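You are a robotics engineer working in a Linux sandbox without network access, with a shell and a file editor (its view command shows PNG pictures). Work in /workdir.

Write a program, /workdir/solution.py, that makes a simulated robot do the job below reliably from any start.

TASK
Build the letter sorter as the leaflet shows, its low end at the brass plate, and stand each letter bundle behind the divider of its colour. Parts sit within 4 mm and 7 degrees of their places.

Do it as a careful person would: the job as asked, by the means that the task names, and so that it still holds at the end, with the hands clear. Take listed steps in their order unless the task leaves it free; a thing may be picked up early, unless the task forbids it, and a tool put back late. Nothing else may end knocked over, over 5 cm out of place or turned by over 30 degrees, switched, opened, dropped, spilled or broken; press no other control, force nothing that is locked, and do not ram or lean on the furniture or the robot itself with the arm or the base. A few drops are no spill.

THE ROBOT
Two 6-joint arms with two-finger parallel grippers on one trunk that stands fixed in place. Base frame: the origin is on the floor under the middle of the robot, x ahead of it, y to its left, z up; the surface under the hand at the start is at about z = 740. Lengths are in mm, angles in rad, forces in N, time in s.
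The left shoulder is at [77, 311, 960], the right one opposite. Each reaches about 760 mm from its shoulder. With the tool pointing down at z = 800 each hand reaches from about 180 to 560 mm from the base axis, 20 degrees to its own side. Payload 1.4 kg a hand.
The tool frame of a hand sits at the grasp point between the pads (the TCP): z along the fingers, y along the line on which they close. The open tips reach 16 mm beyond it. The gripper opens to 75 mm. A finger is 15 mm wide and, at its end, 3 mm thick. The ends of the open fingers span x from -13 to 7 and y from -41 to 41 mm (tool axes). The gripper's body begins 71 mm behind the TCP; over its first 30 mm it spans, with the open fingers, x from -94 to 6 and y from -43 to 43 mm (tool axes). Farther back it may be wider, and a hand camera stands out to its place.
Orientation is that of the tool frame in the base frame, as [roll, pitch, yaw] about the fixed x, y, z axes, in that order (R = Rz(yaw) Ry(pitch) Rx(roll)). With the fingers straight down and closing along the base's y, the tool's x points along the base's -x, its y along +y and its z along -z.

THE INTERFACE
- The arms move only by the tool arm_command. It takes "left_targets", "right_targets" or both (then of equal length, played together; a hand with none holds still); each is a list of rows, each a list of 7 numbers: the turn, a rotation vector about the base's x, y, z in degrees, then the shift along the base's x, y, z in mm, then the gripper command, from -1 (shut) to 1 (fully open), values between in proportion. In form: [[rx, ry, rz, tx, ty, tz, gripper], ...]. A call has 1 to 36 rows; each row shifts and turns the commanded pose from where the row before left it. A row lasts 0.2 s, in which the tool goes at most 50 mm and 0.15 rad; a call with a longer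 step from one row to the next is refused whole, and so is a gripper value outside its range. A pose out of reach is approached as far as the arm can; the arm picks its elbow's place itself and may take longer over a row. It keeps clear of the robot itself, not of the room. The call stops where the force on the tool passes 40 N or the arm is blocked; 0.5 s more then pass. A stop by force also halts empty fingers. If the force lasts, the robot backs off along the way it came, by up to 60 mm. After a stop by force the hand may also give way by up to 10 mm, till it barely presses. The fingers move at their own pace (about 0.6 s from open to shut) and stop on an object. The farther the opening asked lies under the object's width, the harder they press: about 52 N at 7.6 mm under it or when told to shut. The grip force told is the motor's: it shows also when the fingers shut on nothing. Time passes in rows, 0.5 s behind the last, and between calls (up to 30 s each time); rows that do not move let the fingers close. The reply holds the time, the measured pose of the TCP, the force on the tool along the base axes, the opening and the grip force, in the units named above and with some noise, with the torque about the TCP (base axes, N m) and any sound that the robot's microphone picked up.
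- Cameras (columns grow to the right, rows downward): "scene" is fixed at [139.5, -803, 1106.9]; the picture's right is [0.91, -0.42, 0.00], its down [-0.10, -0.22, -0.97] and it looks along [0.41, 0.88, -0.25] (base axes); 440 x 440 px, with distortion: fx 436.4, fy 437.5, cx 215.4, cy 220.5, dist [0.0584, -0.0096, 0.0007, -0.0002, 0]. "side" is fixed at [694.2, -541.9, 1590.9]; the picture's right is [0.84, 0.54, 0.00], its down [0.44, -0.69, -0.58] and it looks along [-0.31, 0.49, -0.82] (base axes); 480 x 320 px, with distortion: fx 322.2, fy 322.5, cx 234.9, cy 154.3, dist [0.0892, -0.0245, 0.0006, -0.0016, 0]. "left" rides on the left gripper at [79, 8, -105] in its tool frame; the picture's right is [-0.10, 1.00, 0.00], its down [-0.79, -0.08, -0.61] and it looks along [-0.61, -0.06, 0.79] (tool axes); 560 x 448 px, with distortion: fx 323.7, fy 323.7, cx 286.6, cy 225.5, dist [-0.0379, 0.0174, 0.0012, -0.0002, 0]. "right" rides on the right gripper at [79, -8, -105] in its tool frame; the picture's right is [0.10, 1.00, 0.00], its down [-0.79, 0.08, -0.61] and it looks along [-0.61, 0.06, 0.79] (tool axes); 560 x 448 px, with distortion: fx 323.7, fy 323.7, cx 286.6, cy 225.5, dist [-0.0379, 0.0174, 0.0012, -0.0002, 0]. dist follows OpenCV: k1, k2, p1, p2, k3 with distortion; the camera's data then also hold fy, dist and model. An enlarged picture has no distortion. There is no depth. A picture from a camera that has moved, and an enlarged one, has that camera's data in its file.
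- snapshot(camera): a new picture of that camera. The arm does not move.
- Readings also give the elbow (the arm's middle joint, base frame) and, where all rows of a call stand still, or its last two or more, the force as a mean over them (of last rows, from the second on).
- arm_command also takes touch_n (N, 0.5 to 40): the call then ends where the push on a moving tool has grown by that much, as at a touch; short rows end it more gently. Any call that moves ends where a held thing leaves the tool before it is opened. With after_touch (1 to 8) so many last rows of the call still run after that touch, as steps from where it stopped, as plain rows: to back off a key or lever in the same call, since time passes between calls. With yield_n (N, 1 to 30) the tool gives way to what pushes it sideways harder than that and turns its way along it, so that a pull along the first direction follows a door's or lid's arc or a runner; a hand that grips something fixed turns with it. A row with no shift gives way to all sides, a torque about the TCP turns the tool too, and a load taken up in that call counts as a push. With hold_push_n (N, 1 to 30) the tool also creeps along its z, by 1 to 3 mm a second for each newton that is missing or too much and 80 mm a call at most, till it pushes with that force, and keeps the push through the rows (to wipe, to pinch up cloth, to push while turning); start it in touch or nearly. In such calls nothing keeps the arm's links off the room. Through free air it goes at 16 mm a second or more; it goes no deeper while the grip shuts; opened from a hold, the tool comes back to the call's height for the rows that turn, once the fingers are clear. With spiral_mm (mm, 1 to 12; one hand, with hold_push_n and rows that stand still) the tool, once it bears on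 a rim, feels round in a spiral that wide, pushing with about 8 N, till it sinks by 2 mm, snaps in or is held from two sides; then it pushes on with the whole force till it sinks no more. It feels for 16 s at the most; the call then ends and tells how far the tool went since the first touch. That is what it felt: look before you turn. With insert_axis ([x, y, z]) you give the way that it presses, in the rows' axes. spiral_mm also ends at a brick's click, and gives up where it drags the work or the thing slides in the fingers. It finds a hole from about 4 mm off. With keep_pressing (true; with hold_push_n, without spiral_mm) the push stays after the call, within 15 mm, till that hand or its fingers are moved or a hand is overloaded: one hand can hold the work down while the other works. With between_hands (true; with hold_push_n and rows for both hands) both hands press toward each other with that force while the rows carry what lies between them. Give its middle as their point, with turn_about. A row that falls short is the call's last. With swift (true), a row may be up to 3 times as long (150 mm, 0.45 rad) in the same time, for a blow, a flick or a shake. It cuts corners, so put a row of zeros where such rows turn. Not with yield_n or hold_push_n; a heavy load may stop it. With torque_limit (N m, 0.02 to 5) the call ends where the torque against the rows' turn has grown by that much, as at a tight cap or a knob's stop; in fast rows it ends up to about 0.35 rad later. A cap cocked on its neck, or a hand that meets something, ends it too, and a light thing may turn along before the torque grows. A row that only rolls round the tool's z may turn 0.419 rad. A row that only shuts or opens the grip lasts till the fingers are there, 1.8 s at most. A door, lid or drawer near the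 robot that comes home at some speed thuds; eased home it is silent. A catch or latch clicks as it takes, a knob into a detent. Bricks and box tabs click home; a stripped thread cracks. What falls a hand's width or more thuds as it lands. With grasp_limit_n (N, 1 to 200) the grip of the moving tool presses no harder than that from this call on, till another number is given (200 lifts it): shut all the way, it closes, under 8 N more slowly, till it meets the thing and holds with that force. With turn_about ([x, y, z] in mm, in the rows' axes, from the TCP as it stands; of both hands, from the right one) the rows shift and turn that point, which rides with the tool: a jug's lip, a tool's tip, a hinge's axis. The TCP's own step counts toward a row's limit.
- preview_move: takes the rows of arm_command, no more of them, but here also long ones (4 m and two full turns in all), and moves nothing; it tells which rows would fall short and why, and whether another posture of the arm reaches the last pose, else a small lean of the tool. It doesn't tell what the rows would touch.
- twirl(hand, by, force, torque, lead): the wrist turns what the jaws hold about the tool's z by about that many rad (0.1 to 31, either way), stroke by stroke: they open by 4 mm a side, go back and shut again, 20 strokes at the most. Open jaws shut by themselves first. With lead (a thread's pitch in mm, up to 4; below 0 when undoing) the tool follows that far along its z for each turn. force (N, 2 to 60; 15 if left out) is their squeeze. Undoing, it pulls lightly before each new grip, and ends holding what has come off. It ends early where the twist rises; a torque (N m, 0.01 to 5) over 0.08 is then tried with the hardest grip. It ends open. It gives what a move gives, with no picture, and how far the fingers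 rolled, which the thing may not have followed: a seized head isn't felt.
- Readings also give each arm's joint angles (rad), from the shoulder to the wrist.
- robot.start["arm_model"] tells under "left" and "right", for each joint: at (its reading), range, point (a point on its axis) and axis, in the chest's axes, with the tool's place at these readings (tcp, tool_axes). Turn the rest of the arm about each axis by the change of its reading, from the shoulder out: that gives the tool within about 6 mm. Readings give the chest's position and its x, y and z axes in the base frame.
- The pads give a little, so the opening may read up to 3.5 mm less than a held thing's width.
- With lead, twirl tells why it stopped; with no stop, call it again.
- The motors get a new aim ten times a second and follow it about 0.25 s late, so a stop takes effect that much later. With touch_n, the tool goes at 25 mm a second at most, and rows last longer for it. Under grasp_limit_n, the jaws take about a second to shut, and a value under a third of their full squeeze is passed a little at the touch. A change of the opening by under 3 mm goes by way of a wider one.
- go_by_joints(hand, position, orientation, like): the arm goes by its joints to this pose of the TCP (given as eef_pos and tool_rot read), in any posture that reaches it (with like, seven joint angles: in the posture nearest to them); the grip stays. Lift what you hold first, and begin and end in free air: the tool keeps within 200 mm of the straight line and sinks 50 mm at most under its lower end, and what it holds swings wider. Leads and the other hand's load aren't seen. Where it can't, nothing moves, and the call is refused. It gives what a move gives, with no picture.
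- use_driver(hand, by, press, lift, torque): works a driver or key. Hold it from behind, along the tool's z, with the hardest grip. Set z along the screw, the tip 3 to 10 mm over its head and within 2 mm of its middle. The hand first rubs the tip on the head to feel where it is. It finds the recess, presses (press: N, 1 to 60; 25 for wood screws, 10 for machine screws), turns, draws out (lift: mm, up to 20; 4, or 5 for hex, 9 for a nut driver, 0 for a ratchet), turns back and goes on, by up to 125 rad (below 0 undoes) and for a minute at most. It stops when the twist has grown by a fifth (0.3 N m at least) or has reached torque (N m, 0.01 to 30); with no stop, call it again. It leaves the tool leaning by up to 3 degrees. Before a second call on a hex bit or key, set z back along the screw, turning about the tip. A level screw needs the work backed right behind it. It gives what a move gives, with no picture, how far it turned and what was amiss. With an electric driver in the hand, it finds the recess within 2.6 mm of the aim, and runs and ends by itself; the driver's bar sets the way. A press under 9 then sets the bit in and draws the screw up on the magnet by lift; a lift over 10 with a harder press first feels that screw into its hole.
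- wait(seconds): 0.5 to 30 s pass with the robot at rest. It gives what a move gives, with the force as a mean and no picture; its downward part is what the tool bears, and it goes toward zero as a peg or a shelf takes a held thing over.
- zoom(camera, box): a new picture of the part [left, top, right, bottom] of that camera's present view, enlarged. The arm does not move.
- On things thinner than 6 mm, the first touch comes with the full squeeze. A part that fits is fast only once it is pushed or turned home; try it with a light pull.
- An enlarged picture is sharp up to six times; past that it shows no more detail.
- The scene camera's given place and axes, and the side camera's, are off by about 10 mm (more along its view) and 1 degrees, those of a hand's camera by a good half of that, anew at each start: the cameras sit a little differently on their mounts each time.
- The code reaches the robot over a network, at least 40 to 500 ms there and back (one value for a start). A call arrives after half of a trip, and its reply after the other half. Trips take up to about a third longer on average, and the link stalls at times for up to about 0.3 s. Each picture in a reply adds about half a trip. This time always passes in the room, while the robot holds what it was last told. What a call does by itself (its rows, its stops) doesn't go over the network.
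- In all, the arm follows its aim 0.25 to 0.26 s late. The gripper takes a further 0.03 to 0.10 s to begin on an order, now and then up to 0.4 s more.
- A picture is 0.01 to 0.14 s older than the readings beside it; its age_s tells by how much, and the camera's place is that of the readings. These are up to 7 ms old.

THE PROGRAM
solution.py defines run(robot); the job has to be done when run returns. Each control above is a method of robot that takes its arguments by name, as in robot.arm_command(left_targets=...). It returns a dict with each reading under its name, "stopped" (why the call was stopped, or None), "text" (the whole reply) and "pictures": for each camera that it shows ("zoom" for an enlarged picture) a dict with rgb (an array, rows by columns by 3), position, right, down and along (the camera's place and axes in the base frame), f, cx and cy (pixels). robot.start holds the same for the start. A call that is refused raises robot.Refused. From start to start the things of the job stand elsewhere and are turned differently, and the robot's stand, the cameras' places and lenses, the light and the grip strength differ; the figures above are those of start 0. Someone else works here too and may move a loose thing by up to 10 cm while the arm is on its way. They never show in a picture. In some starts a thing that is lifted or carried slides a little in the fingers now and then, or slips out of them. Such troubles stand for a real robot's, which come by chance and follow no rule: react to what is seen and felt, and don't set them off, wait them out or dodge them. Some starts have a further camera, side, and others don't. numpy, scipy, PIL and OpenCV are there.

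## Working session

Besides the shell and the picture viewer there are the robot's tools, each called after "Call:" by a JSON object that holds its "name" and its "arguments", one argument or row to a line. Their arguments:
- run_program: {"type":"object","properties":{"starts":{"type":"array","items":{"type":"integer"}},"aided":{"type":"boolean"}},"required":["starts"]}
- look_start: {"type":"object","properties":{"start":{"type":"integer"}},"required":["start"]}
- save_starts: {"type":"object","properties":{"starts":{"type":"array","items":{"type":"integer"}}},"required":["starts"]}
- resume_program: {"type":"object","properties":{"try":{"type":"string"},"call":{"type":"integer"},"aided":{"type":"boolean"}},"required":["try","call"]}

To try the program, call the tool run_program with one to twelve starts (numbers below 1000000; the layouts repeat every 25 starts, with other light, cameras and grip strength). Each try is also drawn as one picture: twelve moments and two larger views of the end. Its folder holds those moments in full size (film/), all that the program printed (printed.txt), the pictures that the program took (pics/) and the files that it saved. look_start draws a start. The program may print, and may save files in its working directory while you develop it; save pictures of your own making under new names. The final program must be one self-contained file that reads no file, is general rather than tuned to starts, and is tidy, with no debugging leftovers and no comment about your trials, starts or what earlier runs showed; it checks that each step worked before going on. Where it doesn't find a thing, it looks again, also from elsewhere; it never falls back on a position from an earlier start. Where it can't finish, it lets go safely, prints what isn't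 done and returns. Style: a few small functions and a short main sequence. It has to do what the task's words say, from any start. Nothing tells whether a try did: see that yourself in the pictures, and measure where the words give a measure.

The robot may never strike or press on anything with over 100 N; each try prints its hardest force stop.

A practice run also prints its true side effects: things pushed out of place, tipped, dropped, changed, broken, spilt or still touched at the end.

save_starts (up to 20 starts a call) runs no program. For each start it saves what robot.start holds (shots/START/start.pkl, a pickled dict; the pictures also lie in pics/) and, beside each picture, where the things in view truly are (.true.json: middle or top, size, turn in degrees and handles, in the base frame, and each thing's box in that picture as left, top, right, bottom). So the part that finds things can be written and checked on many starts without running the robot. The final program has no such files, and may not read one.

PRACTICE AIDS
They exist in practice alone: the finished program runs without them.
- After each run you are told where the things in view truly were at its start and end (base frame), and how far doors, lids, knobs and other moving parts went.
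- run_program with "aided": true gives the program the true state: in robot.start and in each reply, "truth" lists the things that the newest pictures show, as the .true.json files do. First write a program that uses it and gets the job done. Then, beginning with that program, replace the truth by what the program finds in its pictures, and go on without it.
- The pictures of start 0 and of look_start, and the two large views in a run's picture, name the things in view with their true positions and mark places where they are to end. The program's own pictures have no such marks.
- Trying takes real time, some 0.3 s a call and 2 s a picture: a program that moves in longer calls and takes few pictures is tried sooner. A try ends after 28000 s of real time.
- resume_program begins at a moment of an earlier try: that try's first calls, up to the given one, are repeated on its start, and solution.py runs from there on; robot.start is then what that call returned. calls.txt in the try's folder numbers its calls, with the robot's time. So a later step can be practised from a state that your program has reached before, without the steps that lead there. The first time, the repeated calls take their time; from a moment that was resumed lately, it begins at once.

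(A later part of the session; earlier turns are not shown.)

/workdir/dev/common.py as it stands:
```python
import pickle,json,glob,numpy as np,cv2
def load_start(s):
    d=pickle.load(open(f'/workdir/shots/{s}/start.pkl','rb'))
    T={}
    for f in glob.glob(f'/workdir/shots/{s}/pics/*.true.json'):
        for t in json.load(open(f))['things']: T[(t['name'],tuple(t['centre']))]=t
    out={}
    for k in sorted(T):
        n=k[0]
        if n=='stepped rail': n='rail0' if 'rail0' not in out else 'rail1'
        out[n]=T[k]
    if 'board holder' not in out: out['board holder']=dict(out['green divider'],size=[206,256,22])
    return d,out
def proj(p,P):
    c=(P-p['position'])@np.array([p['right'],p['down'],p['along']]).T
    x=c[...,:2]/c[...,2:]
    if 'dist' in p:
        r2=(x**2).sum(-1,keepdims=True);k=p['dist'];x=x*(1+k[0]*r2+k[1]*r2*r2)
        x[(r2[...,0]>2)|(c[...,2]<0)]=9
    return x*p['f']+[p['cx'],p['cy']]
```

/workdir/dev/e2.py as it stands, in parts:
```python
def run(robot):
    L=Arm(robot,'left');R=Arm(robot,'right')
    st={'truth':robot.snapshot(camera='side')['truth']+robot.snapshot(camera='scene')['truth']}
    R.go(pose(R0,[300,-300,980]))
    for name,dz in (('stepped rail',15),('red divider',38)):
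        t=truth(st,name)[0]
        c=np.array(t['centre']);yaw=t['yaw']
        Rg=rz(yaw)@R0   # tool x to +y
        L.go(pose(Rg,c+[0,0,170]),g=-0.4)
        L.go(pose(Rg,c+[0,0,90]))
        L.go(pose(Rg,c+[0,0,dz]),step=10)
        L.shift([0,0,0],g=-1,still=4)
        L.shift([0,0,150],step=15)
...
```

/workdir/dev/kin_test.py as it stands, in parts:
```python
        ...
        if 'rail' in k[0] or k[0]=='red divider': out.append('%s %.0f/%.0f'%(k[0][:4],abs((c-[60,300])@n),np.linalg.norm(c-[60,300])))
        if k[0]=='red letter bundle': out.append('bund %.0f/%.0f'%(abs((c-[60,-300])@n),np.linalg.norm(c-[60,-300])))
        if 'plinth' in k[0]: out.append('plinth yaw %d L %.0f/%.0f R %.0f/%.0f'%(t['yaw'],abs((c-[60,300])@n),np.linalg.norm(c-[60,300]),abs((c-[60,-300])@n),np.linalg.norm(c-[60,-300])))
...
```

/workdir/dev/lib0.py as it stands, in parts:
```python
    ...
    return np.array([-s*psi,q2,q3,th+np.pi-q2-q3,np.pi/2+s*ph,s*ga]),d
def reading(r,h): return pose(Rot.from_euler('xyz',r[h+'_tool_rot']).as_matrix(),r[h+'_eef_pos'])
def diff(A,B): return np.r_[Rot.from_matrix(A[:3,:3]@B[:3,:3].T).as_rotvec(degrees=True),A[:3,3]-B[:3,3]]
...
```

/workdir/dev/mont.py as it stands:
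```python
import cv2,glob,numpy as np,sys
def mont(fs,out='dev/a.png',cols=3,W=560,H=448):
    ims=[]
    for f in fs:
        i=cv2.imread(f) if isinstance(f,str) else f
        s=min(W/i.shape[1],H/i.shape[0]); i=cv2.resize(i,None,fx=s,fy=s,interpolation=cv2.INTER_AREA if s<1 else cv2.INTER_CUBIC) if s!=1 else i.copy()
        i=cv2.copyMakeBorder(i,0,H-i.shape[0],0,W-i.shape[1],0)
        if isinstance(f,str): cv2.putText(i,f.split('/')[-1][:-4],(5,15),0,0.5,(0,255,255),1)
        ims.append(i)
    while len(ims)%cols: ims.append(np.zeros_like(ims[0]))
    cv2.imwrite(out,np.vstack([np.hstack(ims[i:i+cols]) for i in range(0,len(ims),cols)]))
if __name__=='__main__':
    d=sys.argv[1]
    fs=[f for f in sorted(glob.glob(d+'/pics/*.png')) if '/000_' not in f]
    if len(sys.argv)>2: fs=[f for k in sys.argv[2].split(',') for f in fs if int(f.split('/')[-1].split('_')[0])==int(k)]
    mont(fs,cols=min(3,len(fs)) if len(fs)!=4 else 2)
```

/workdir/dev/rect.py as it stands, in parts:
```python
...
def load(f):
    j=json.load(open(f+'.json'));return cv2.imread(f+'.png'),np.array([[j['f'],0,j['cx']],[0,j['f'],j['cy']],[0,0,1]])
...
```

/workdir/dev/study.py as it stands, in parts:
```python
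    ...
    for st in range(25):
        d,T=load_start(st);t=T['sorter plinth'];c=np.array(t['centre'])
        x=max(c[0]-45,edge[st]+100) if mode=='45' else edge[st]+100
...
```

View /workdir/dev/a.png

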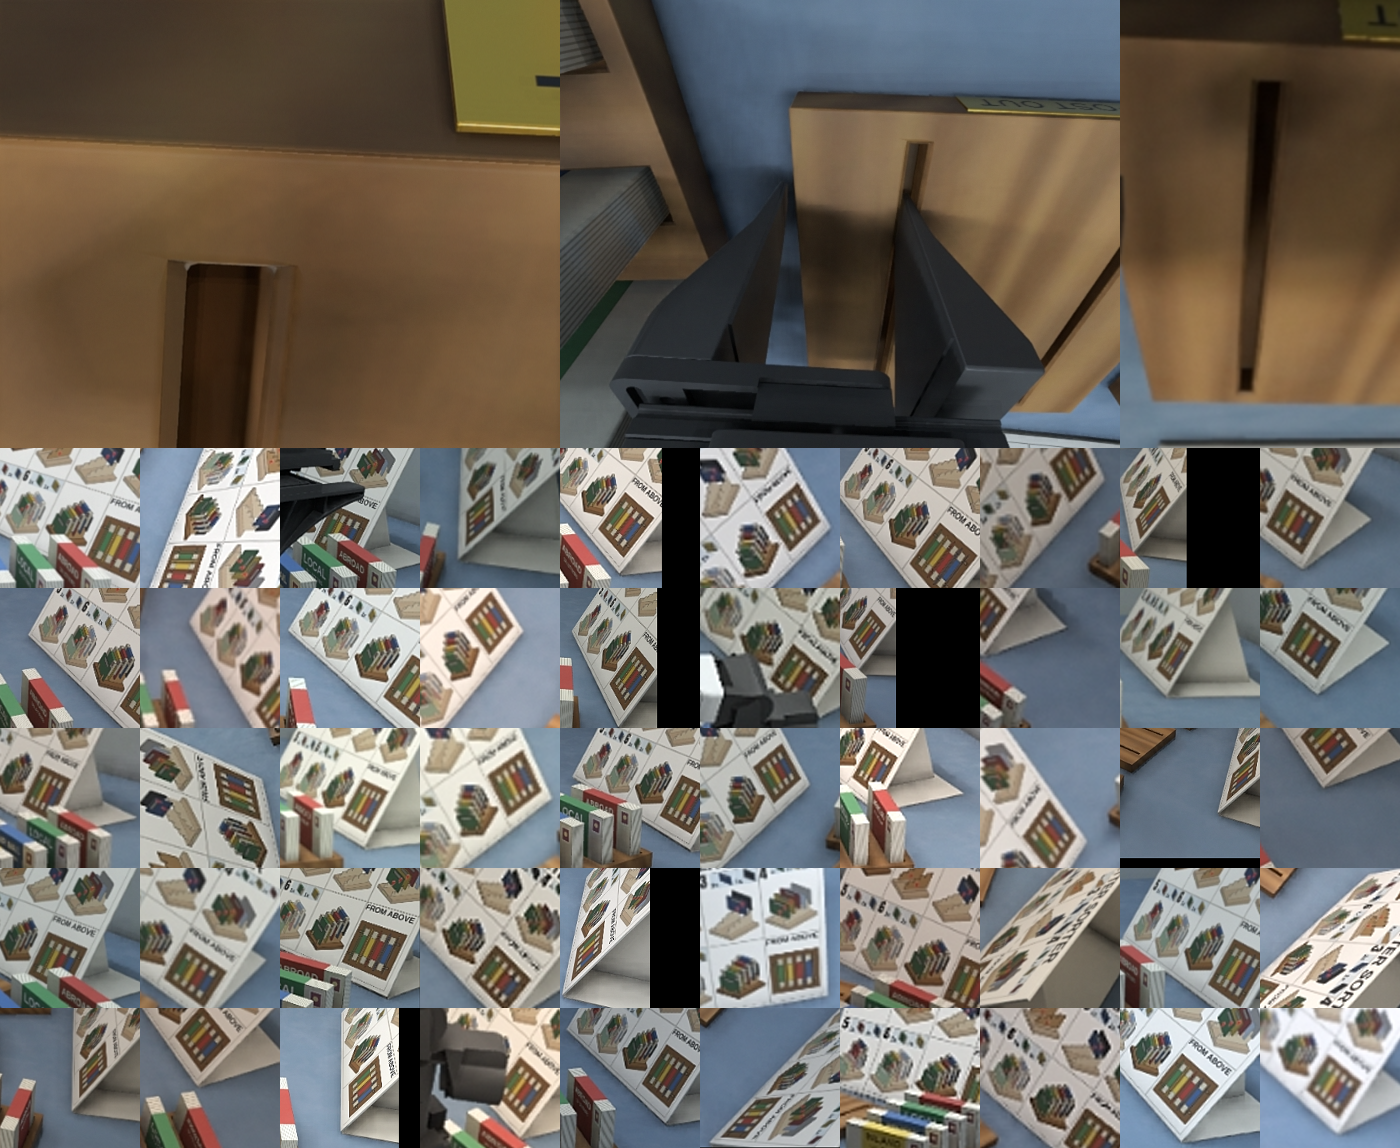

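```bash
cd /workdir; mkdir -p src; cat > src/a_geom.py <<'E'
import cv2
import numpy as np
from scipy.spatial.transform import Rotation

inv, norm = np.linalg.inv, np.linalg.norm
X, Y, Z = np.eye(3)


# ---------------------------------------------------------------- poses (4 x 4, mm and degrees)

def pose(place=(0, 0, 0), turn=(0, 0, 0)):
    T = np.eye(4)
    T[:3, :3] = Rotation.from_rotvec(turn, degrees=True).as_matrix()
    T[:3, 3] = place
    return T


def stepped(T, step):
    """T turned about its own origin by step[:3] and shifted by step[3:], both in the base's axes."""
    S = pose(T[:3, 3] + step[3:], step[:3])
    S[:3, :3] = S[:3, :3] @ T[:3, :3]
    return S


def step_to(A, B):
    """The step that takes pose A to pose B."""
    return np.r_[Rotation.from_matrix(B[:3, :3] @ A[:3, :3].T).as_rotvec(degrees=True), B[:3, 3] - A[:3, 3]]


def shifted(T, by):
    return pose(by) @ T


def apply(T, points):
    return np.asarray(points, float) @ T[:3, :3].T + T[:3, 3]


def heading(T):
    return np.degrees(np.arctan2(T[1, 0], T[0, 0]))


def on_table(x, y, yaw):
    return pose((x, y, TABLE), Z * yaw)


def unit(v):
    return v / np.maximum(norm(v, axis=-1, keepdims=True), 1e-9)


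# ---------------------------------------------------------------- the things and their shapes

TABLE = 740
FLOOR = 8  # height of the floor of every groove and holder slot
# log(red / green), log(blue / green), and the tolerance of each
TINTS = {'table': (-.24, .26, .1, .1), 'wood': (.38, -.52, .14, .22), 'rail': (.24, -.48, .12, .22),
         'red': (.72, 0, .25, .16), 'green': (-.62, -.42, .3, .2), 'yellow': (.12, -1, .12, .3),
         'blue': (-.52, .55, .2, .17), 'black': (-.03, .08, .13, .15), 'paper': (0, -.04, .13, .14)}
STUFF = list(TINTS)


class Shape:
    """A solid as sample points on its edges (to fit it to pictures) and as boxes (to hide or hit things).

    Each sample has a direction and two faces, a and b. Seen from outside, face a lies left of the direction.
    """

    def __init__(self):
        self.samples, self.boxes = np.zeros((0, 16)), np.zeros((0, 2, 3))

    def box(self, low, high):
        self.boxes = np.r_[self.boxes, [np.sort([low, high], axis=0)]]

    def edge(self, p, q, a, b, stuff, other=None, crease=True):
        """An edge between faces with the normals a and b; with other, a border of paint on one face."""
        p, q = np.array(p, float), np.array(q, float)
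        if np.cross(a, b) @ (q - p) < 0:
            p, q = q, p
        count = max(2, round(norm(q - p) / 4))
        rest = np.r_[unit(q - p), a, b, STUFF.index(stuff), STUFF.index(other or stuff), crease, norm(q - p) / count]
        points = p + np.outer((np.arange(count) + .5) / count, q - p)
        self.samples = np.r_[self.samples, np.c_[points, np.tile(rest, (count, 1))]]

    def prism(self, outline, half, stuff):
        """A board of thickness 2 * half with an anticlockwise outline in x and z."""
        points = np.array([(x, 0, z) for x, z in outline], float)
        sides = np.roll(points, -1, axis=0) - points
        normals = unit(np.cross(Y, sides))
        for i, (p, side, out) in enumerate(zip(points, sides, normals)):
            if norm(side) > 7:
                for sign in (-1, 1):
                    self.edge(p + sign * half * Y, p + side + sign * half * Y, out, sign * Y, stuff)
            if np.cross(sides[i - 1], side) @ Y < 0:
                self.edge(p - half * Y, p + half * Y, normals[i - 1], out, stuff, crease=normals[i - 1] @ out < .1)


def base_shape(length, width, height, slots, slot_half, slot_length, across):
    """A wooden base with chamfered slots at the given distances from its middle along the axis across."""
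    shape = Shape()
    shape.prism([(-length / 2, 0), (length / 2, 0), (length / 2, height), (-length / 2, height)], width / 2, 'wood')
    shape.box((-length / 2, -width / 2, 0), (length / 2, width / 2, height - 2))
    reach = np.cross(across, Z) * slot_length / 2
    for at in slots:
        for sign in (-1, 1):
            lip = (at + sign * slot_half) * across + (height - 2) * Z
            shape.edge(lip - reach, lip + reach, unit(Z - sign * across), -sign * across, 'wood')
            end = at * across + sign * reach + height * Z
            shape.edge(end - across * slot_half, end + across * slot_half, Z, -sign * unit(reach), 'wood')
    return shape


def rail_shape():
    """The low end is at -x. Slot i is at SLOT_X[i]; the step before it is STEP_Z[i] high."""
    shape = Shape()
    outline = [(-94, 2), (-92, 0), (92, 0), (94, 2)]
    ends = np.r_[-94, np.c_[SLOT_X - 2.6, SLOT_X + 2.6].ravel(), 94].reshape(6, 2)
    for i in range(5, -1, -1):
        (left, right), top = ends[i], STEP_Z[min(i, 4)]
        outline += [(right, top - 2), (right - 2, top), (left + 2, top), (left, top - 2)]
        shape.box((left, -3, 0), (right, 3, top))
        if i:
            outline += [(left, STEP_Z[i - 1] - 14), (left - 5.2, STEP_Z[i - 1] - 14)]
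            shape.box((left - 7, -3, 0), (left + 2, 3, STEP_Z[i - 1] - 14))
    shape.prism(outline, 3, 'rail')
    return shape


def divider_shape(colour):
    shape = Shape()
    notch = [(-6.6, 0), (-3.6, 3), (-3.6, 12), (3.6, 12), (3.6, 3), (6.6, 0)]
    corner = [(70 + 10 * np.cos(a), 82 + 10 * np.sin(a)) for a in np.linspace(0, np.pi / 2, 5)]
    outline = [(-80, 3), (-77, 0)] + [(x + at, z) for at in (-50, 50) for x, z in notch] + [(77, 0), (80, 3)]
    shape.prism(outline + corner + [(-x, z) for x, z in corner[::-1]], 2, colour)
    shape.box((-80, -2, 0), (80, 2, 92))
    if colour != 'black':
        for sign in (-1, 1):
            label = [(sign * x, -2 * sign, z) for x, z in ((-40, 68), (40, 68), (40, 86), (-40, 86))]
            for i in range(4):
                shape.edge(label[i - 1], label[i], -sign * Y, -sign * Y, 'paper', colour)
    return shape


def bundle_shape(colour):
    shape = Shape()
    shape.prism([(-70, 0), (70, 0), (70, 90), (-70, 90)], 11, 'paper')
    in_band = abs(shape.samples[:, 0]) < BAND
    shape.samples[in_band, 12:14] = STUFF.index(colour)
    shape.box((-70, -11, 0), (70, 11, 90))
    for sign in (-1, 1):
        loop = [(sign * BAND, sign * y, z) for y, z in ((-11, 0), (-11, 90), (11, 90), (11, 0))]
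        for i, out in enumerate((-sign * Y, Z, sign * Y)):
            shape.edge(loop[i], loop[i + 1], out, out, colour, 'paper')
    return shape


def hand_shape(opening):
    """Fingers, body and wrist in the tool frame."""
    shape = Shape()
    for sign in (-1, 1):
        for tip, root, back, thick in ((16, 4, -18, 6), (4, -12, -34, 10), (-12, -32, -58, 15), (-32, -58, -94, 22)):
            shape.box((back, sign * opening / 2, root), (6, sign * (opening / 2 + thick), tip))
    shape.box((-94, -50, -101), (6, 50, -58))
    shape.box((-78, -34, -275), (-10, 34, -101))
    return shape


SLOT_X = np.arange(-80, 81, 40)
STEP_Z = np.arange(42, 99, 14)
BAND = 42
LEAFLET = ['green', 'yellow', 'red', 'blue', 'black']  # the dividers, from the low end up
BOARD_SLOTS = np.arange(-3, 4) * 36.8
LETTER_SLOTS = np.arange(-1.5, 2) * 58
SHAPES = {'plinth': base_shape(190, 212, 24, (-50, 50), 3.6, 189.2, X),
          'board holder': base_shape(206, 256, 22, BOARD_SLOTS, 3.6, 190, Y),
          'letter holder': base_shape(164, 224, 26, LETTER_SLOTS, 12, 142, Y),
          'rail 1': rail_shape(), 'rail 2': rail_shape(),
          **{f'{colour} divider': divider_shape(colour) for colour in LEAFLET},
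          **{f'{colour} bundle': bundle_shape(colour) for colour in LEAFLET[:4]}}


def pierced(eye, points, solids):
    """Which of the points are hidden from the eye by the solids, a list of (shape, pose)."""
    hidden = np.zeros(len(points), bool)
    for shape, T in solids:
        start = apply(inv(T), eye)
        ray = apply(inv(T), points)[:, None] - start
        ray[abs(ray) < 1e-6] = 1e-6
        low, high = (shape.boxes[:, 0] + .4 - start) / ray, (shape.boxes[:, 1] - .4 - start) / ray
        enter, leave = np.minimum(low, high).max(-1), np.maximum(low, high).min(-1)
        hidden |= ((enter < leave) & (enter > 0) & (enter < 1)).any(-1)
    return hidden


def clearance(points, solids):
    """The distance of each point from the solids and the table."""
    gap = points[..., 2] - TABLE
    for shape, T in solids:
        local = apply(inv(T), points)[..., None, :]
        outside = np.maximum(shape.boxes[:, 0] - local, local - shape.boxes[:, 1])
        gap = np.minimum(gap, (norm(np.maximum(outside, 0), axis=-1) + np.minimum(outside.max(-1), 0)).min(-1))
    return gap
E
cat > src/b_vision.py <<'E'


# ---------------------------------------------------------------- fitting shapes to pictures

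def camera_pose(picture):
    T = pose(picture['position'])
    T[:3, :3] = Rotation.from_matrix(np.c_[picture['right'], picture['down'], picture['along']]).as_matrix()
    return T


def tint(rgb):
    logs = np.log(rgb + 4)
    return logs[..., [0, 2]] - logs[..., [1]]


def likeness(rgb, stuff):
    """How much colours look like the stuff (an index into STUFF), from 0 to 1."""
    model = np.array(list(TINTS.values()), np.float32)[stuff]
    return np.exp(-.5 * (((tint(rgb) - model[..., :2]) / model[..., 2:]) ** 2).sum(-1))


class View:
    """An undistorted picture, white-balanced, with the pose T of its camera."""

    def __init__(self, picture, T, balance=1):
        self.rgb = cv2.GaussianBlur(picture['rgb'].astype(np.float32), (0, 0), .6) * np.float32(balance)
        self.f, self.centre, self.T = picture['f'], np.array([picture['cx'], picture['cy']]), T
        self.size = np.array(self.rgb.shape[1::-1])

    def project(self, points):
        local = apply(inv(self.T), points)
        return local[..., :2] / np.maximum(local[..., 2:], 1) * self.f + self.centre

    def inside(self, pixels):
        return ((pixels > 3) & (pixels < self.size - 4)).all(-1)

    def colours(self, pixels):
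        pixels = pixels.astype(np.float32)
        return cv2.remap(self.rgb, pixels[..., 0], pixels[..., 1], cv2.INTER_LINEAR, borderMode=cv2.BORDER_REPLICATE)


def visible_edges(view, shape, T, solids):
    """The edge samples of a shape at T that the view should show, in the base frame."""
    s = shape.samples.copy()
    s[:, :3] = apply(T, s[:, :3])
    s[:, 3:12] = (s[:, 3:12].reshape(-1, 3) @ T[:3, :3].T).reshape(-1, 9)
    eye = view.T[:3, 3]
    facing = np.einsum('nfk,nk->nf', s[:, 6:12].reshape(-1, 2, 3), unit(eye - s[:, :3])) > .015
    keep = facing.any(1) & (~facing.all(1) | (s[:, 14] > 0)) & view.inside(view.project(s[:, :3]))
    keep[keep] = ~pierced(eye, s[keep, :3], solids)
    return np.c_[s[keep], facing[keep]]


def edge_candidates(view, s, radius):
    """Across each sample: the offsets (px) and strengths of the likeliest edges, and px per mm of motion."""
    pixel = view.project(s[:, :3])
    along = view.project(s[:, :3] + s[:, 3:6]) - pixel
    length, along = norm(along, axis=1) * s[:, 15], unit(along)
    across = along[:, ::-1] * (1, -1)
    line = pixel[:, None] + np.arange(-radius - 3, radius + 4)[:, None] * across[:, None]
    rgb = sum(view.colours(line + k * along[:, None]) for k in (-1, 0, 1)) / 3
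    change = rgb[:, 2:] - rgb[:, :-2]
    slope = np.sqrt(change.mean(-1) ** 2 + 4 * change.var(-1))
    before, here, after = slope[:, 1:-3], slope[:, 2:-2], slope[:, 3:-1]
    peak = (here > before) & (here >= after) & view.inside(line[:, 3:-3])
    offset = np.arange(-radius, radius + 1) + .5 * (before - after) / np.minimum(before - 2 * here + after, -1e-6)
    side_a, side_b = rgb[:, 5:-1], rgb[:, 1:-5]
    contrast = (here / (rgb[:, 3:-3].mean(-1) + 15)) ** 2
    strength = peak * contrast / (contrast + .008)
    stuff, facing = s[:, 12:14].astype(int), s[:, 16:18] > 0
    for face, side in enumerate((side_a, side_b)):
        strength *= np.where(facing[:, [face]], .1 + .9 * likeness(side, stuff[:, [face]]), 1)
    # Between two faces of one colour, the one that faces upward is the brighter.
    upward = np.where(facing.all(1), s[:, 8] - s[:, 11], (facing[:, 0] & (s[:, 8] > .6)) * 1. - (facing[:, 1] & (s[:, 11] > .6)))
    darker = (side_a - side_b).sum(-1) * (upward * (abs(upward) > .5))[:, None] < 0
    strength *= np.where(darker & (norm(tint(side_a) - tint(side_b), axis=-1) < .25), .2, 1)
    best = np.argsort(-strength, axis=1)[:, :min(8, 2 + radius // 3)]
    gradient = np.stack([((view.project(s[:, :3] + .01 * axis) - pixel) * across).sum(1) * 100 for axis in (X, Y, Z)], 1)
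    offset = np.take_along_axis(np.where(peak, offset, 1e3), best, 1)
    return offset, np.take_along_axis(strength, best, 1), gradient, np.minimum(length / 4, 1)


def motion_rows(points, gradient, T):
    """Px of edge motion per degree and mm that the pose T, which carries the points, moves in its own axes."""
    return np.c_[np.radians(np.cross(points - T[:3, 3], gradient)) @ T[:3, :3], gradient @ T[:3, :3]]


def solve(J, offset, strength, weight, stiffness, pull, starts, widths):
    """The step that best lays the samples on candidate edges, searched from many starts with narrowing windows."""
    steps = starts
    for width in widths:
        miss = offset - (steps @ J.T)[..., None]
        match = strength / (1 + (miss / width) ** 2) ** 2
        choice = match.argmax(-1)[..., None]
        miss, match = (np.take_along_axis(v, choice, -1)[..., 0] for v in (miss, match))
        score = match @ weight - .1 * (((steps @ stiffness) - 2 * pull) * steps).sum(1)
        w = match * weight / max(1, width / 2) ** 2
        normal = (J.T * w[:, None]) @ J + stiffness
        steps = steps + np.linalg.solve(normal, ((w * miss) @ J + pull - steps @ stiffness)[..., None])[..., 0]
    return steps[score.argmax()]
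E
```

```text
(no output)
```

```bash
cd /workdir; cat >> src/b_vision.py <<'E'


def own_step(T, other):
    """The turn and shift from T to the other pose, in T's own axes."""
    return step_to(np.eye(4), inv(T) @ other)


def belief_terms(free, beliefs):
    """Normal equations of the beliefs: (thing, expected pose, spread, what it rides on or None)."""
    stiffness, pull = np.zeros((6 * len(free),) * 2), np.zeros(6 * len(free))
    for thing, expected, spread, carrier in beliefs:
        rows = np.zeros((6, len(free), 6))
        rows[:, free.index(thing)] = np.eye(6)
        if carrier in free:
            R, lever = expected[:3, :3].T, np.radians(np.cross(np.eye(3), expected[:3, 3])).T
            rows[:, free.index(carrier)] = -np.block([[R, 0 * R], [R @ lever, R]])
        rows = rows.reshape(6, -1) / np.c_[list(spread)]
        stiffness += rows.T @ rows
        pull += rows.T @ (own_step(thing.T, expected if carrier is None else carrier.T @ expected) / spread)
    return stiffness, pull


def fit(views, things, solids, beliefs, radii):
    """Moves the views and things that the beliefs name until the things' edges lie on those in the pictures.

    One round for each search radius (px). Returns, for each thing, its share of matched edge samples and their number.
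    """
    free = list(dict.fromkeys(belief[0] for belief in beliefs))
    random = np.random.default_rng(0)
    for radius in radii:
        blocks, owner = [], []
        for view in views:
            for index, thing in enumerate(things):
                s = visible_edges(view, thing.shape, thing.T, [(solid.shape, solid.T) for solid in solids])
                if len(s):
                    offset, strength, gradient, weight = edge_candidates(view, s, radius)
                    J = np.zeros((len(s), len(free), 6))
                    for mover, sign in ((thing, 1), (view, -1)):
                        if mover in free:
                            J[:, free.index(mover)] = sign * motion_rows(s[:, :3], gradient, mover.T)
                    blocks.append((J.reshape(len(s), -1), offset, strength, weight))
                    owner += [index] * len(s)
        if not blocks:
            return {thing: (0, 0) for thing in things}
        J, offset, strength, weight = (np.concatenate(column) for column in zip(*blocks))
        stiffness, pull = belief_terms(free, beliefs)
        starts, some, widths = np.zeros((1, len(pull))), slice(None), [2.5, 2, 1.5, 1.5, 1.5, 1.5]
        if radius > 5:
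            spread = inv(stiffness + J.T @ J / len(J) / (radius / 3) ** 2)
            starts = random.multivariate_normal(starts[0], spread, 4 * radius) * np.c_[np.linspace(0, 1.3, 4 * radius)]
            some = slice(None, None, 1 + len(J) // 600)
            widths = list(np.geomspace(radius / 5 + 1, 2, 9)) + [2, 2]
        step = solve(J[some], offset[some], strength[some], weight[some], stiffness, pull, starts, widths)
        for mover, own in zip(free, step.reshape(-1, 6)):
            mover.T = mover.T @ pose(own[3:], own[:3])
    matched = ((abs(offset - (J @ step)[:, None]) < 1.3) & (strength > .15)).any(1) * weight
    counts = [(matched[np.equal(owner, i)].sum(), weight[np.equal(owner, i)].sum()) for i in range(len(things))]
    return {thing: (hit / max(count, 1), count) for thing, (hit, count) in zip(things, counts)}


class Thing:
    def __init__(self, name, T, shape=None):
        self.name, self.T, self.shape = name, T, shape or SHAPES[name]
E
cat > dev/vt.py <<'E'
import sys,time,os; sys.path.insert(0,'/workdir/dev')
from common import load_start,json,glob,pickle
from mont import mont
for f in ('a_geom','b_vision'): exec(open(f'/workdir/src/{f}.py').read())
np.set_printoptions(precision=2,suppress=True,linewidth=160)
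def load_pic(f):
    p=json.load(open(f.replace('.png','.json')));p['rgb']=cv2.imread(f)[...,::-1]
    return undist(p)
def undist(p):
    p=dict(p)
    if 'dist' in p:
        K=np.array([[p['f'],0,p['cx']],[0,p['fy'],p['cy']],[0,0,1]])
        p['rgb']=cv2.undistort(np.ascontiguousarray(p['rgb']),K,np.array(p['dist']))
    return p
def true_things(s):
    d,T=load_start(s);out={}
    for n,t in T.items():
        if 'leaflet' in n: continue
        n2={'sorter plinth':'plinth','rail0':'rail 1','rail1':'rail 2'}.get(n,n.replace('letter b','b'))
        out[n2]=Thing(n2,pose((*t['centre'][:2],740 if 'holder' in n or 'plinth' in n else 748),Z*t['yaw']))
    for i,n in enumerate(['yellow divider','blue divider','black divider','green divider','red divider','rail 1','rail 2']):
        out[n].T=out['board holder'].T@pose((0,BOARD_SLOTS[i],8))
    for i,n in enumerate(['yellow','blue','green','red']):
        out[n+' bundle'].T=out['letter holder'].T@pose((0,LETTER_SLOTS[i],8))
    return d,out
def mount(h):
    s=1 if h=='left' else -1
    return camera_pose(dict(position=[79,8*s,-105],right=[-0.0994*s,0.995,0],down=[-0.789,-0.079*s,-0.609],along=[-0.606,-0.061*s,0.793]))
def overlay(view,things,solids,k=2):
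    im=cv2.resize(np.clip(view.rgb[...,::-1]*(110/view.rgb.mean()),0,255).astype(np.uint8),None,fx=k,fy=k,interpolation=cv2.INTER_CUBIC)
    for t in things:
        s=visible_edges(view,t.shape,t.T,[(o.shape,o.T) for o in solids])
        if not len(s): continue
        off,st,g,w=edge_candidates(view,s,4)
        ok=((abs(off)<1.3)&(st>.15)).any(1)
        for u,o in zip((view.project(s[:,:3])+.5)*k-.5,ok): cv2.circle(im,tuple(np.round(u*4).astype(int)),4,(0,255,0) if o else (255,0,255),-1,8,2)
    return im
E
cat > dev/t1.py <<'E'
from vt import *
ims=[]
d,W=true_things(10)
for f,h,op in (('004_start10/pics/008_left','left',75),('004_start10/pics/014_left','left',22),('007_start10/pics/005_right','right',75),('007_start10/pics/027_right','right',75)):
    p=load_pic(f'runs/{f}.png');v=View(p,camera_pose(p));T0=v.T.copy()
    hand=Thing('hand',T0@inv(mount(h)),hand_shape(op))
    th=list(W.values());t0=time.time()
    if '027' in f: th=[t for t in th if t.name!='plinth']
    for radii in ([40],[10,4]):
        hand.T=v.T@inv(mount(h))
        q=fit([v],th,th+[hand],[(v,T0,[4,4,4,12,12,12],None)],radii)
    print(f,time.time()-t0,step_to(T0@inv(mount(h)),v.T@inv(mount(h))),{t.name:(round(float(a),2),int(b)) for t,(a,b) in q.items() if b>5})
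    ims.append(overlay(v,th,th+[hand]))
mont(ims,cols=2,W=900,H=720)
E
rm -f dev/a.png; python3 dev/t1.py
```

```text
004_start10/pics/008_left 0.8155045509338379 [-0.01  0.42 -0.07 -9.16  2.4   3.73] {'black divider': (0.88, 81), 'blue divider': (0.65, 125), 'board holder': (0.7, 309), 'green divider': (0.44, 127), 'letter holder': (0.12, 13), 'red divider': (0.53, 126), 'plinth': (0.9, 198), 'rail 1': (0.99, 82), 'rail 2': (0.83, 98), 'yellow divider': (0.92, 133)}
004_start10/pics/014_left 0.4973447322845459 [-0.21  0.74 -0.1  -8.07  4.24  4.08] {'black divider': (0.82, 39), 'blue divider': (0.47, 17), 'board holder': (0.39, 93), 'green divider': (0.51, 125), 'red divider': (0.82, 61), 'plinth': (0.17, 41), 'rail 1': (0.87, 63), 'rail 2': (0.8, 70)}
007_start10/pics/005_right 0.45022130012512207 [ 0.44 -3.7  -1.33 -8.12  5.29  3.21] {'blue bundle': (0.84, 49), 'board holder': (0.43, 52), 'green bundle': (0.61, 83), 'letter holder': (0.54, 144), 'red bundle': (0.83, 75), 'plinth': (0.93, 256), 'rail 1': (0.89, 16), 'rail 2': (0.95, 41), 'yellow bundle': (0.83, 6)}
007_start10/pics/027_right 0.5157973766326904 [-1.53 -3.01 -1.59 -5.08 -5.14  4.15] {'blue bundle': (0.54, 134), 'green bundle': (0.74, 131), 'letter holder': (0.46, 239), 'red bundle': (0.67, 118), 'yellow bundle': (0.78, 132)}
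```

View /workdir/dev/a.png

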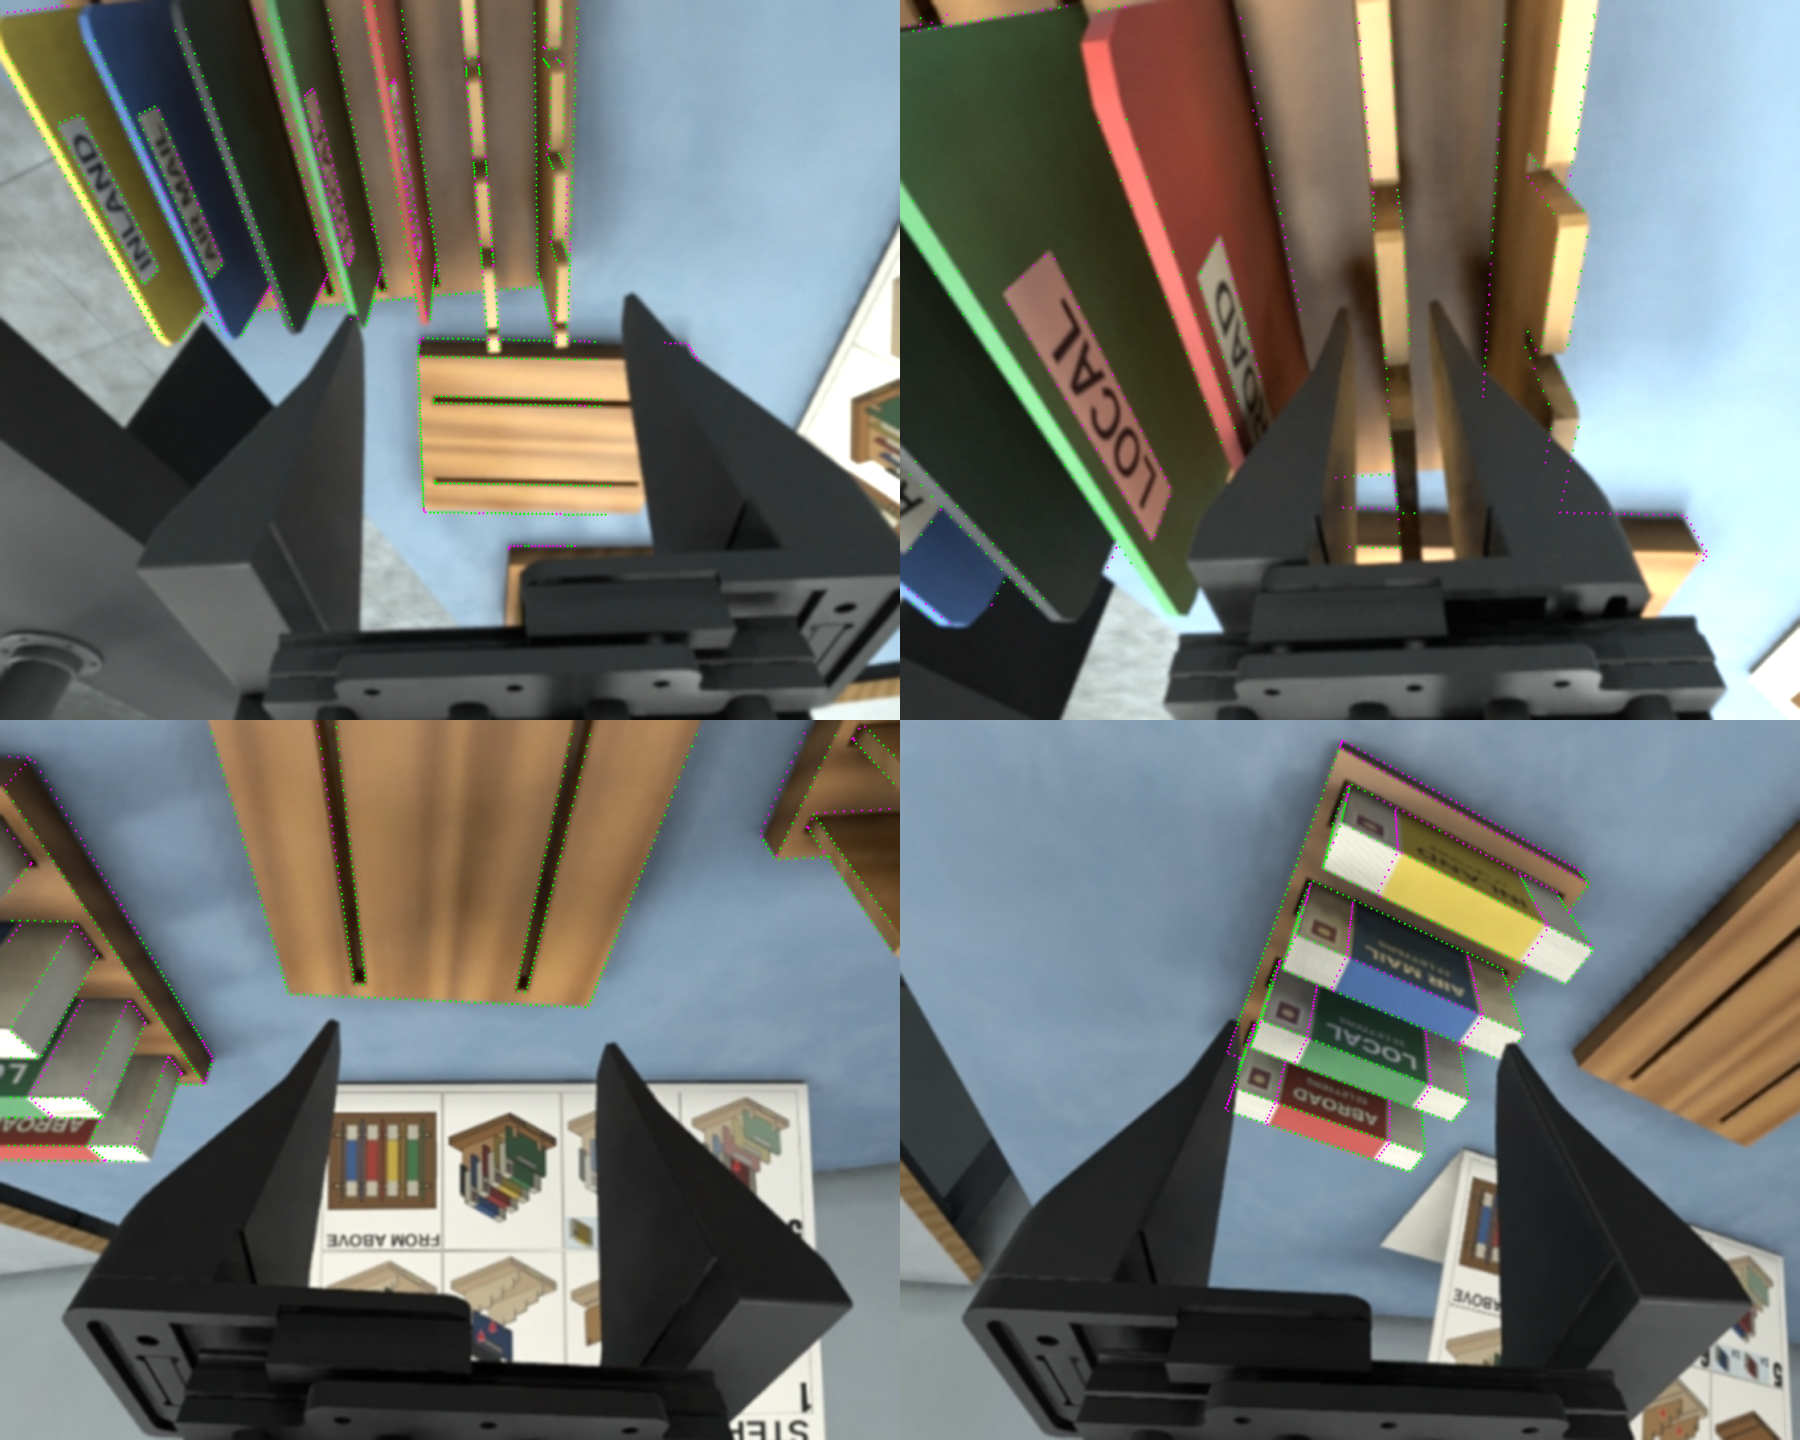

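```bash
cd /workdir; rm -f dev/a.png; cat > dev/t2.py <<'E'
from vt import *
ims=[]
for s,h in ((0,'left'),(8,'right')):
    d,W=true_things(s);p=undist(d['pictures'][h])
    im=np.clip((p['rgb'][170:410,30:550,::-1]/255.)**.55*300,0,255).astype(np.uint8)
    im=cv2.resize(im,None,fx=3,fy=3,interpolation=cv2.INTER_CUBIC)
    for u in range(40,550,20):
        cv2.putText(im,str(u),((u-30)*3-10,10),0,.35,(0,255,255))
        for v in range(180,410,20):
            cv2.circle(im,((u-30)*3+1,(v-170)*3+1),1,(0,255,255),-1);cv2.putText(im,str(v),(0,(v-170)*3+4),0,.35,(0,255,255))
    ims.append(im)
cv2.imwrite('dev/a.png',np.vstack(ims))
E
python3 dev/t2.py
```

```text
(no output)
```

View /workdir/dev/a.png

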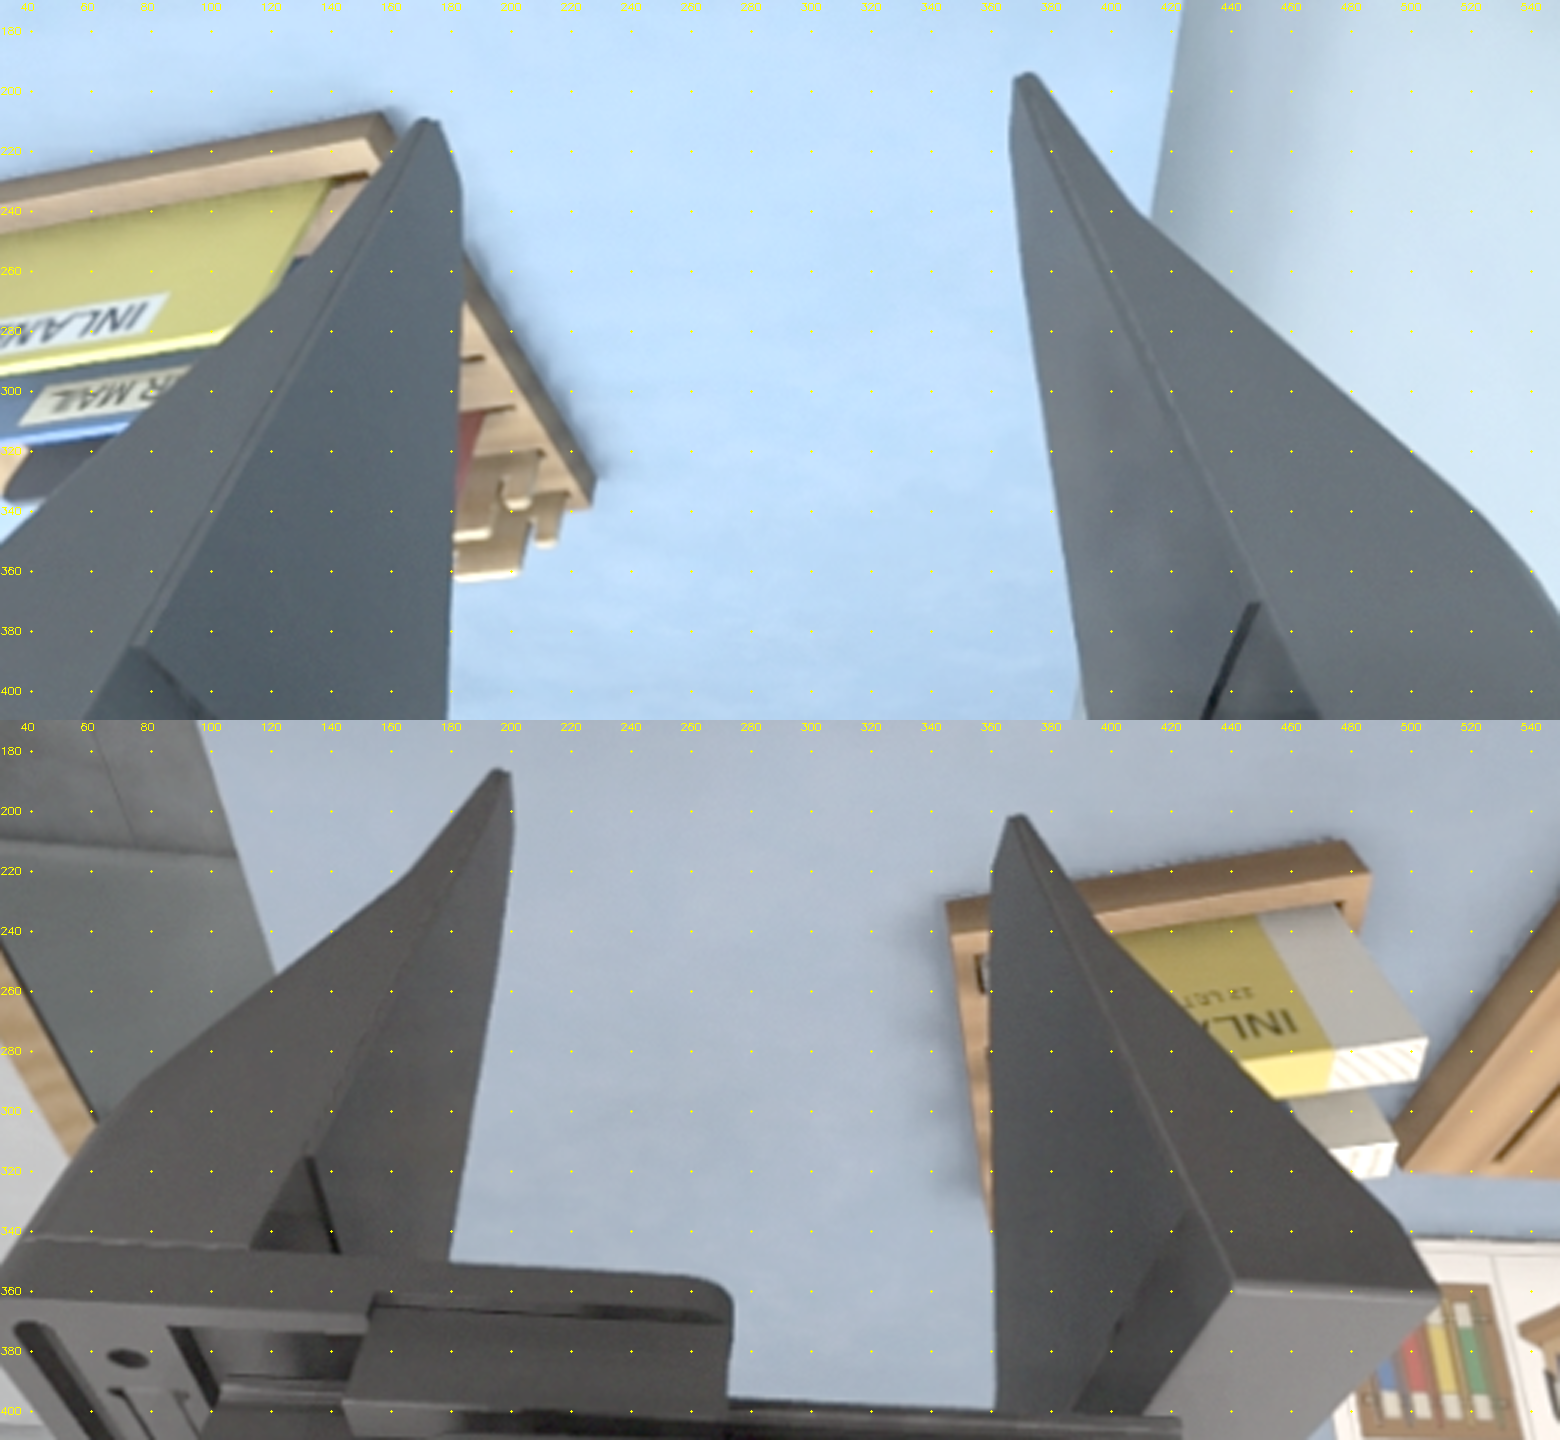

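```bash
cd /workdir; cat > dev/t3.py <<'E'
from vt import *
from scipy.optimize import least_squares
clk={(0,'left'):{-1:dict(A=(170,209),B=(122,266),I=(176,210),E=(183.5,233),F=(179,405)),1:dict(A=(374.5,194),B=(408,239),C=(523,341),I=(368,196),E=(366,218),F=(390,398))},
(8,'right'):{-1:dict(A=(193.5,186),B=(163,223),C=(76,291),I=(199.5,187),E=(201,206),F=(179.5,349)),1:dict(A=(371.5,202),B=(393,239),C=(496,337),I=(365.5,202.5),E=(360,222),F=(361,395))}}
def pts(m): return dict(A=(6.5,m[0],16),B=(6.5,m[1],m[2]),C=(6.5,m[3],m[4]),I=(5.5,37.5,16),E=(m[5],37.5,16),F=(m[6],37.5,-25))
V={}
for s in range(25):
    d,_=load_start(s)
    for h in ('left','right'):
        p=undist(d['pictures'][h]);Tt=pose(d[h+'_eef_pos']);Tt[:3,:3]=Rotation.from_euler('xyz',d[h+'_tool_rot']).as_matrix()
        V[s,h]=(View(p,inv(Tt)@camera_pose(p)),inv(Tt)@camera_pose(p))
def res(x):
    r=[];P=pts(x)
    for i,(k,c) in enumerate(clk.items()):
        v,T0=V[k];e=x[7+6*i:13+6*i];v.T=T0@pose(e[3:],e[:3]);r+=list(e/[.6,.6,.6,6,6,10])
        for sg in c:
            for n,u in c[sg].items():
                q=v.project(np.array(P[n])*[1,sg,1])
                if n=='F':
                    a=v.project(np.array(P['E'])*[1,sg,1]);t=unit(q-a);r.append(t[0]*(u-a)[1]-t[1]*(u-a)[0])
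                else: r+=list(q-u)
    return r
o=least_squares(res,np.r_[40,43,-2,57,-45,-6,-45,np.zeros(12)]);print(o.x,np.round(o.fun,1))
def fingers(m):
    P={k:np.array(v) for k,v in pts(m).items()};sh=Shape()
    for sg in(-1,1):
        for a,b in ('CB','BA','AI','IE','EF'):
            p,q=P[a]*[1,sg,1],P[b]*[1,sg,1]
            if sg>0:p,q=q,p
            n=len(sh.samples);sh.edge(p,q,X-Z,X-Z,'black');sh.samples[n:,6:12]=np.r_[unit(X-Z),-unit(X-Z)]
    return sh
def fitall(m,first):
    sh=Thing('f',np.eye(4),fingers(m));E=[];Q=[]
    for k,(v,T0) in V.items():
        if first: v.T=T0.copy()
        q=fit([v],[sh],[],[(v,T0,[.6,.6,.6,6,6,9],None)],[60,12,4] if first else [4])[sh]
        E.append(own_step(T0,v.T));Q.append(q[0])
    return np.array(E),np.array(Q)
m=o.x[:7].copy()
E,Q=fitall(m,True);print(Q,E.mean(0),E.std(0))
def resid(m):
    sh=fingers(m);r=[]
    for k,(v,T0) in V.items():
        s=visible_edges(v,sh,np.eye(4),[]);off,st,g,w=edge_candidates(v,s,4)
        j=(st/(1+(off/2)**2)**2).argmax(1);o=off[np.arange(len(j)),j];o=np.clip(o,-3,3);r.append(np.log1p(o**2).mean())
    return np.mean(r)
for it in range(3):
    for i in range(7):
        c=[resid(m+np.eye(7)[i]*dd) for dd in (-.6,-.2,0,.2,.6)];m[i]+=(-.6,-.2,0,.2,.6)[int(np.argmin(c))]
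    E,Q=fitall(m,False);print(m,resid(m),Q.mean(),E.mean(0),E.std(0))
E,Q=fitall(m,True);print(Q)
print(np.array([step_to(T0,v.T) for v,T0 in V.values()]).mean(0));print(E[:10])
E
python3 dev/t3.py
```

```text
[ 39.87  44.3  -13.55  58.24 -50.01  -5.17 -37.11   1.23  -0.4    0.33   7.81  -4.63  15.25   1.88   1.36  -0.96  -3.22   2.58  -2.89] [  2.1  -0.7   0.6   1.3  -0.8   1.5  -1.7   1.3   6.   -3.7  -1.1   1.8  -0.6  -0.   -0.3  -2.3  -2.   -0.8   1.    2.4   2.   -2.3  -1.2  -1.3  -0.4  -0.8
   3.1   2.3  -1.6  -0.5   0.4  -0.3   2.   -2.5   1.8  -1.2  -6.3   5.3   1.6  -0.9   0.7   0.6   0.2   2.5   0.5   9.9   5.7 -10.   -8.9   2.8   1.3   2.1
   0.8   0.2]
[0.76 0.35 0.76 0.71 0.81 0.83 0.8  0.73 0.84 0.39 0.87 0.71 0.92 0.47 0.77 0.74 0.67 0.67 0.79 0.59 0.71 0.64 0.7  0.73 0.79 0.33 0.73 0.36 0.51 0.79 0.87
 0.68 0.8  0.35 0.81 0.71 0.84 0.36 0.73 0.61 0.72 0.77 0.53 0.72 0.88 0.28 0.85 0.6  0.8  0.89] [ 1.2  -0.02  0.08 -0.68  3.37  2.08] [0.39 0.23 0.37 3.42 3.52 7.09]
[ 39.67  44.3  -13.35  58.44 -49.81  -5.77 -37.11] 0.3026149931691307 0.6914145193029504 [ 1.   -0.02  0.07 -0.69  2.86  2.31] [0.35 0.2  0.37 3.44 3.53 7.1 ]
[ 39.47  44.3  -13.35  58.64 -49.81  -6.37 -37.11] 0.2736812446854333 0.6921974529808854 [ 0.84 -0.01  0.06 -0.71  2.44  2.55] [0.32 0.2  0.36 3.43 3.54 7.1 ]
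[ 39.27  44.3  -13.15  58.84 -50.01  -6.97 -37.11] 0.2583431823617567 0.6915612548401249 [ 0.7  -0.01  0.05 -0.72  2.08  2.79] [0.3  0.19 0.36 3.45 3.54 7.09]
[0.79 0.38 0.77 0.71 0.79 0.82 0.8  0.76 0.89 0.39 0.87 0.73 0.9  0.51 0.8  0.76 0.67 0.66 0.79 0.59 0.74 0.64 0.65 0.69 0.77 0.34 0.78 0.35 0.51 0.78 0.88
 0.67 0.83 0.35 0.83 0.74 0.83 0.41 0.82 0.66 0.72 0.76 0.53 0.72 0.89 0.29 0.85 0.58 0.8  0.86]
[-0.02  0.69  0.03 -3.2  -0.68  0.65]
[[ 0.37 -0.12 -0.29  6.8  -5.69 15.21]
 [ 0.57 -0.04 -0.37  3.37  3.44 -3.85]
 [ 0.75  0.09  0.33 -0.96  6.1   0.06]
 [ 1.19  0.04 -0.4   1.9   2.41  8.37]
 [ 0.4  -0.    0.33  0.78  6.78  9.66]
 [ 0.47 -0.1  -0.2  -3.12  6.99 -9.29]
 [ 0.35 -0.09  0.12 -3.47  3.62 -1.1 ]
 [ 0.51 -0.07 -0.08 -2.96 -5.17  3.12]
 [ 1.32 -0.34 -0.11 -2.98  2.06 -0.73]
 [ 0.64 -0.1  -0.08 -0.87  1.29 -1.68]]
```

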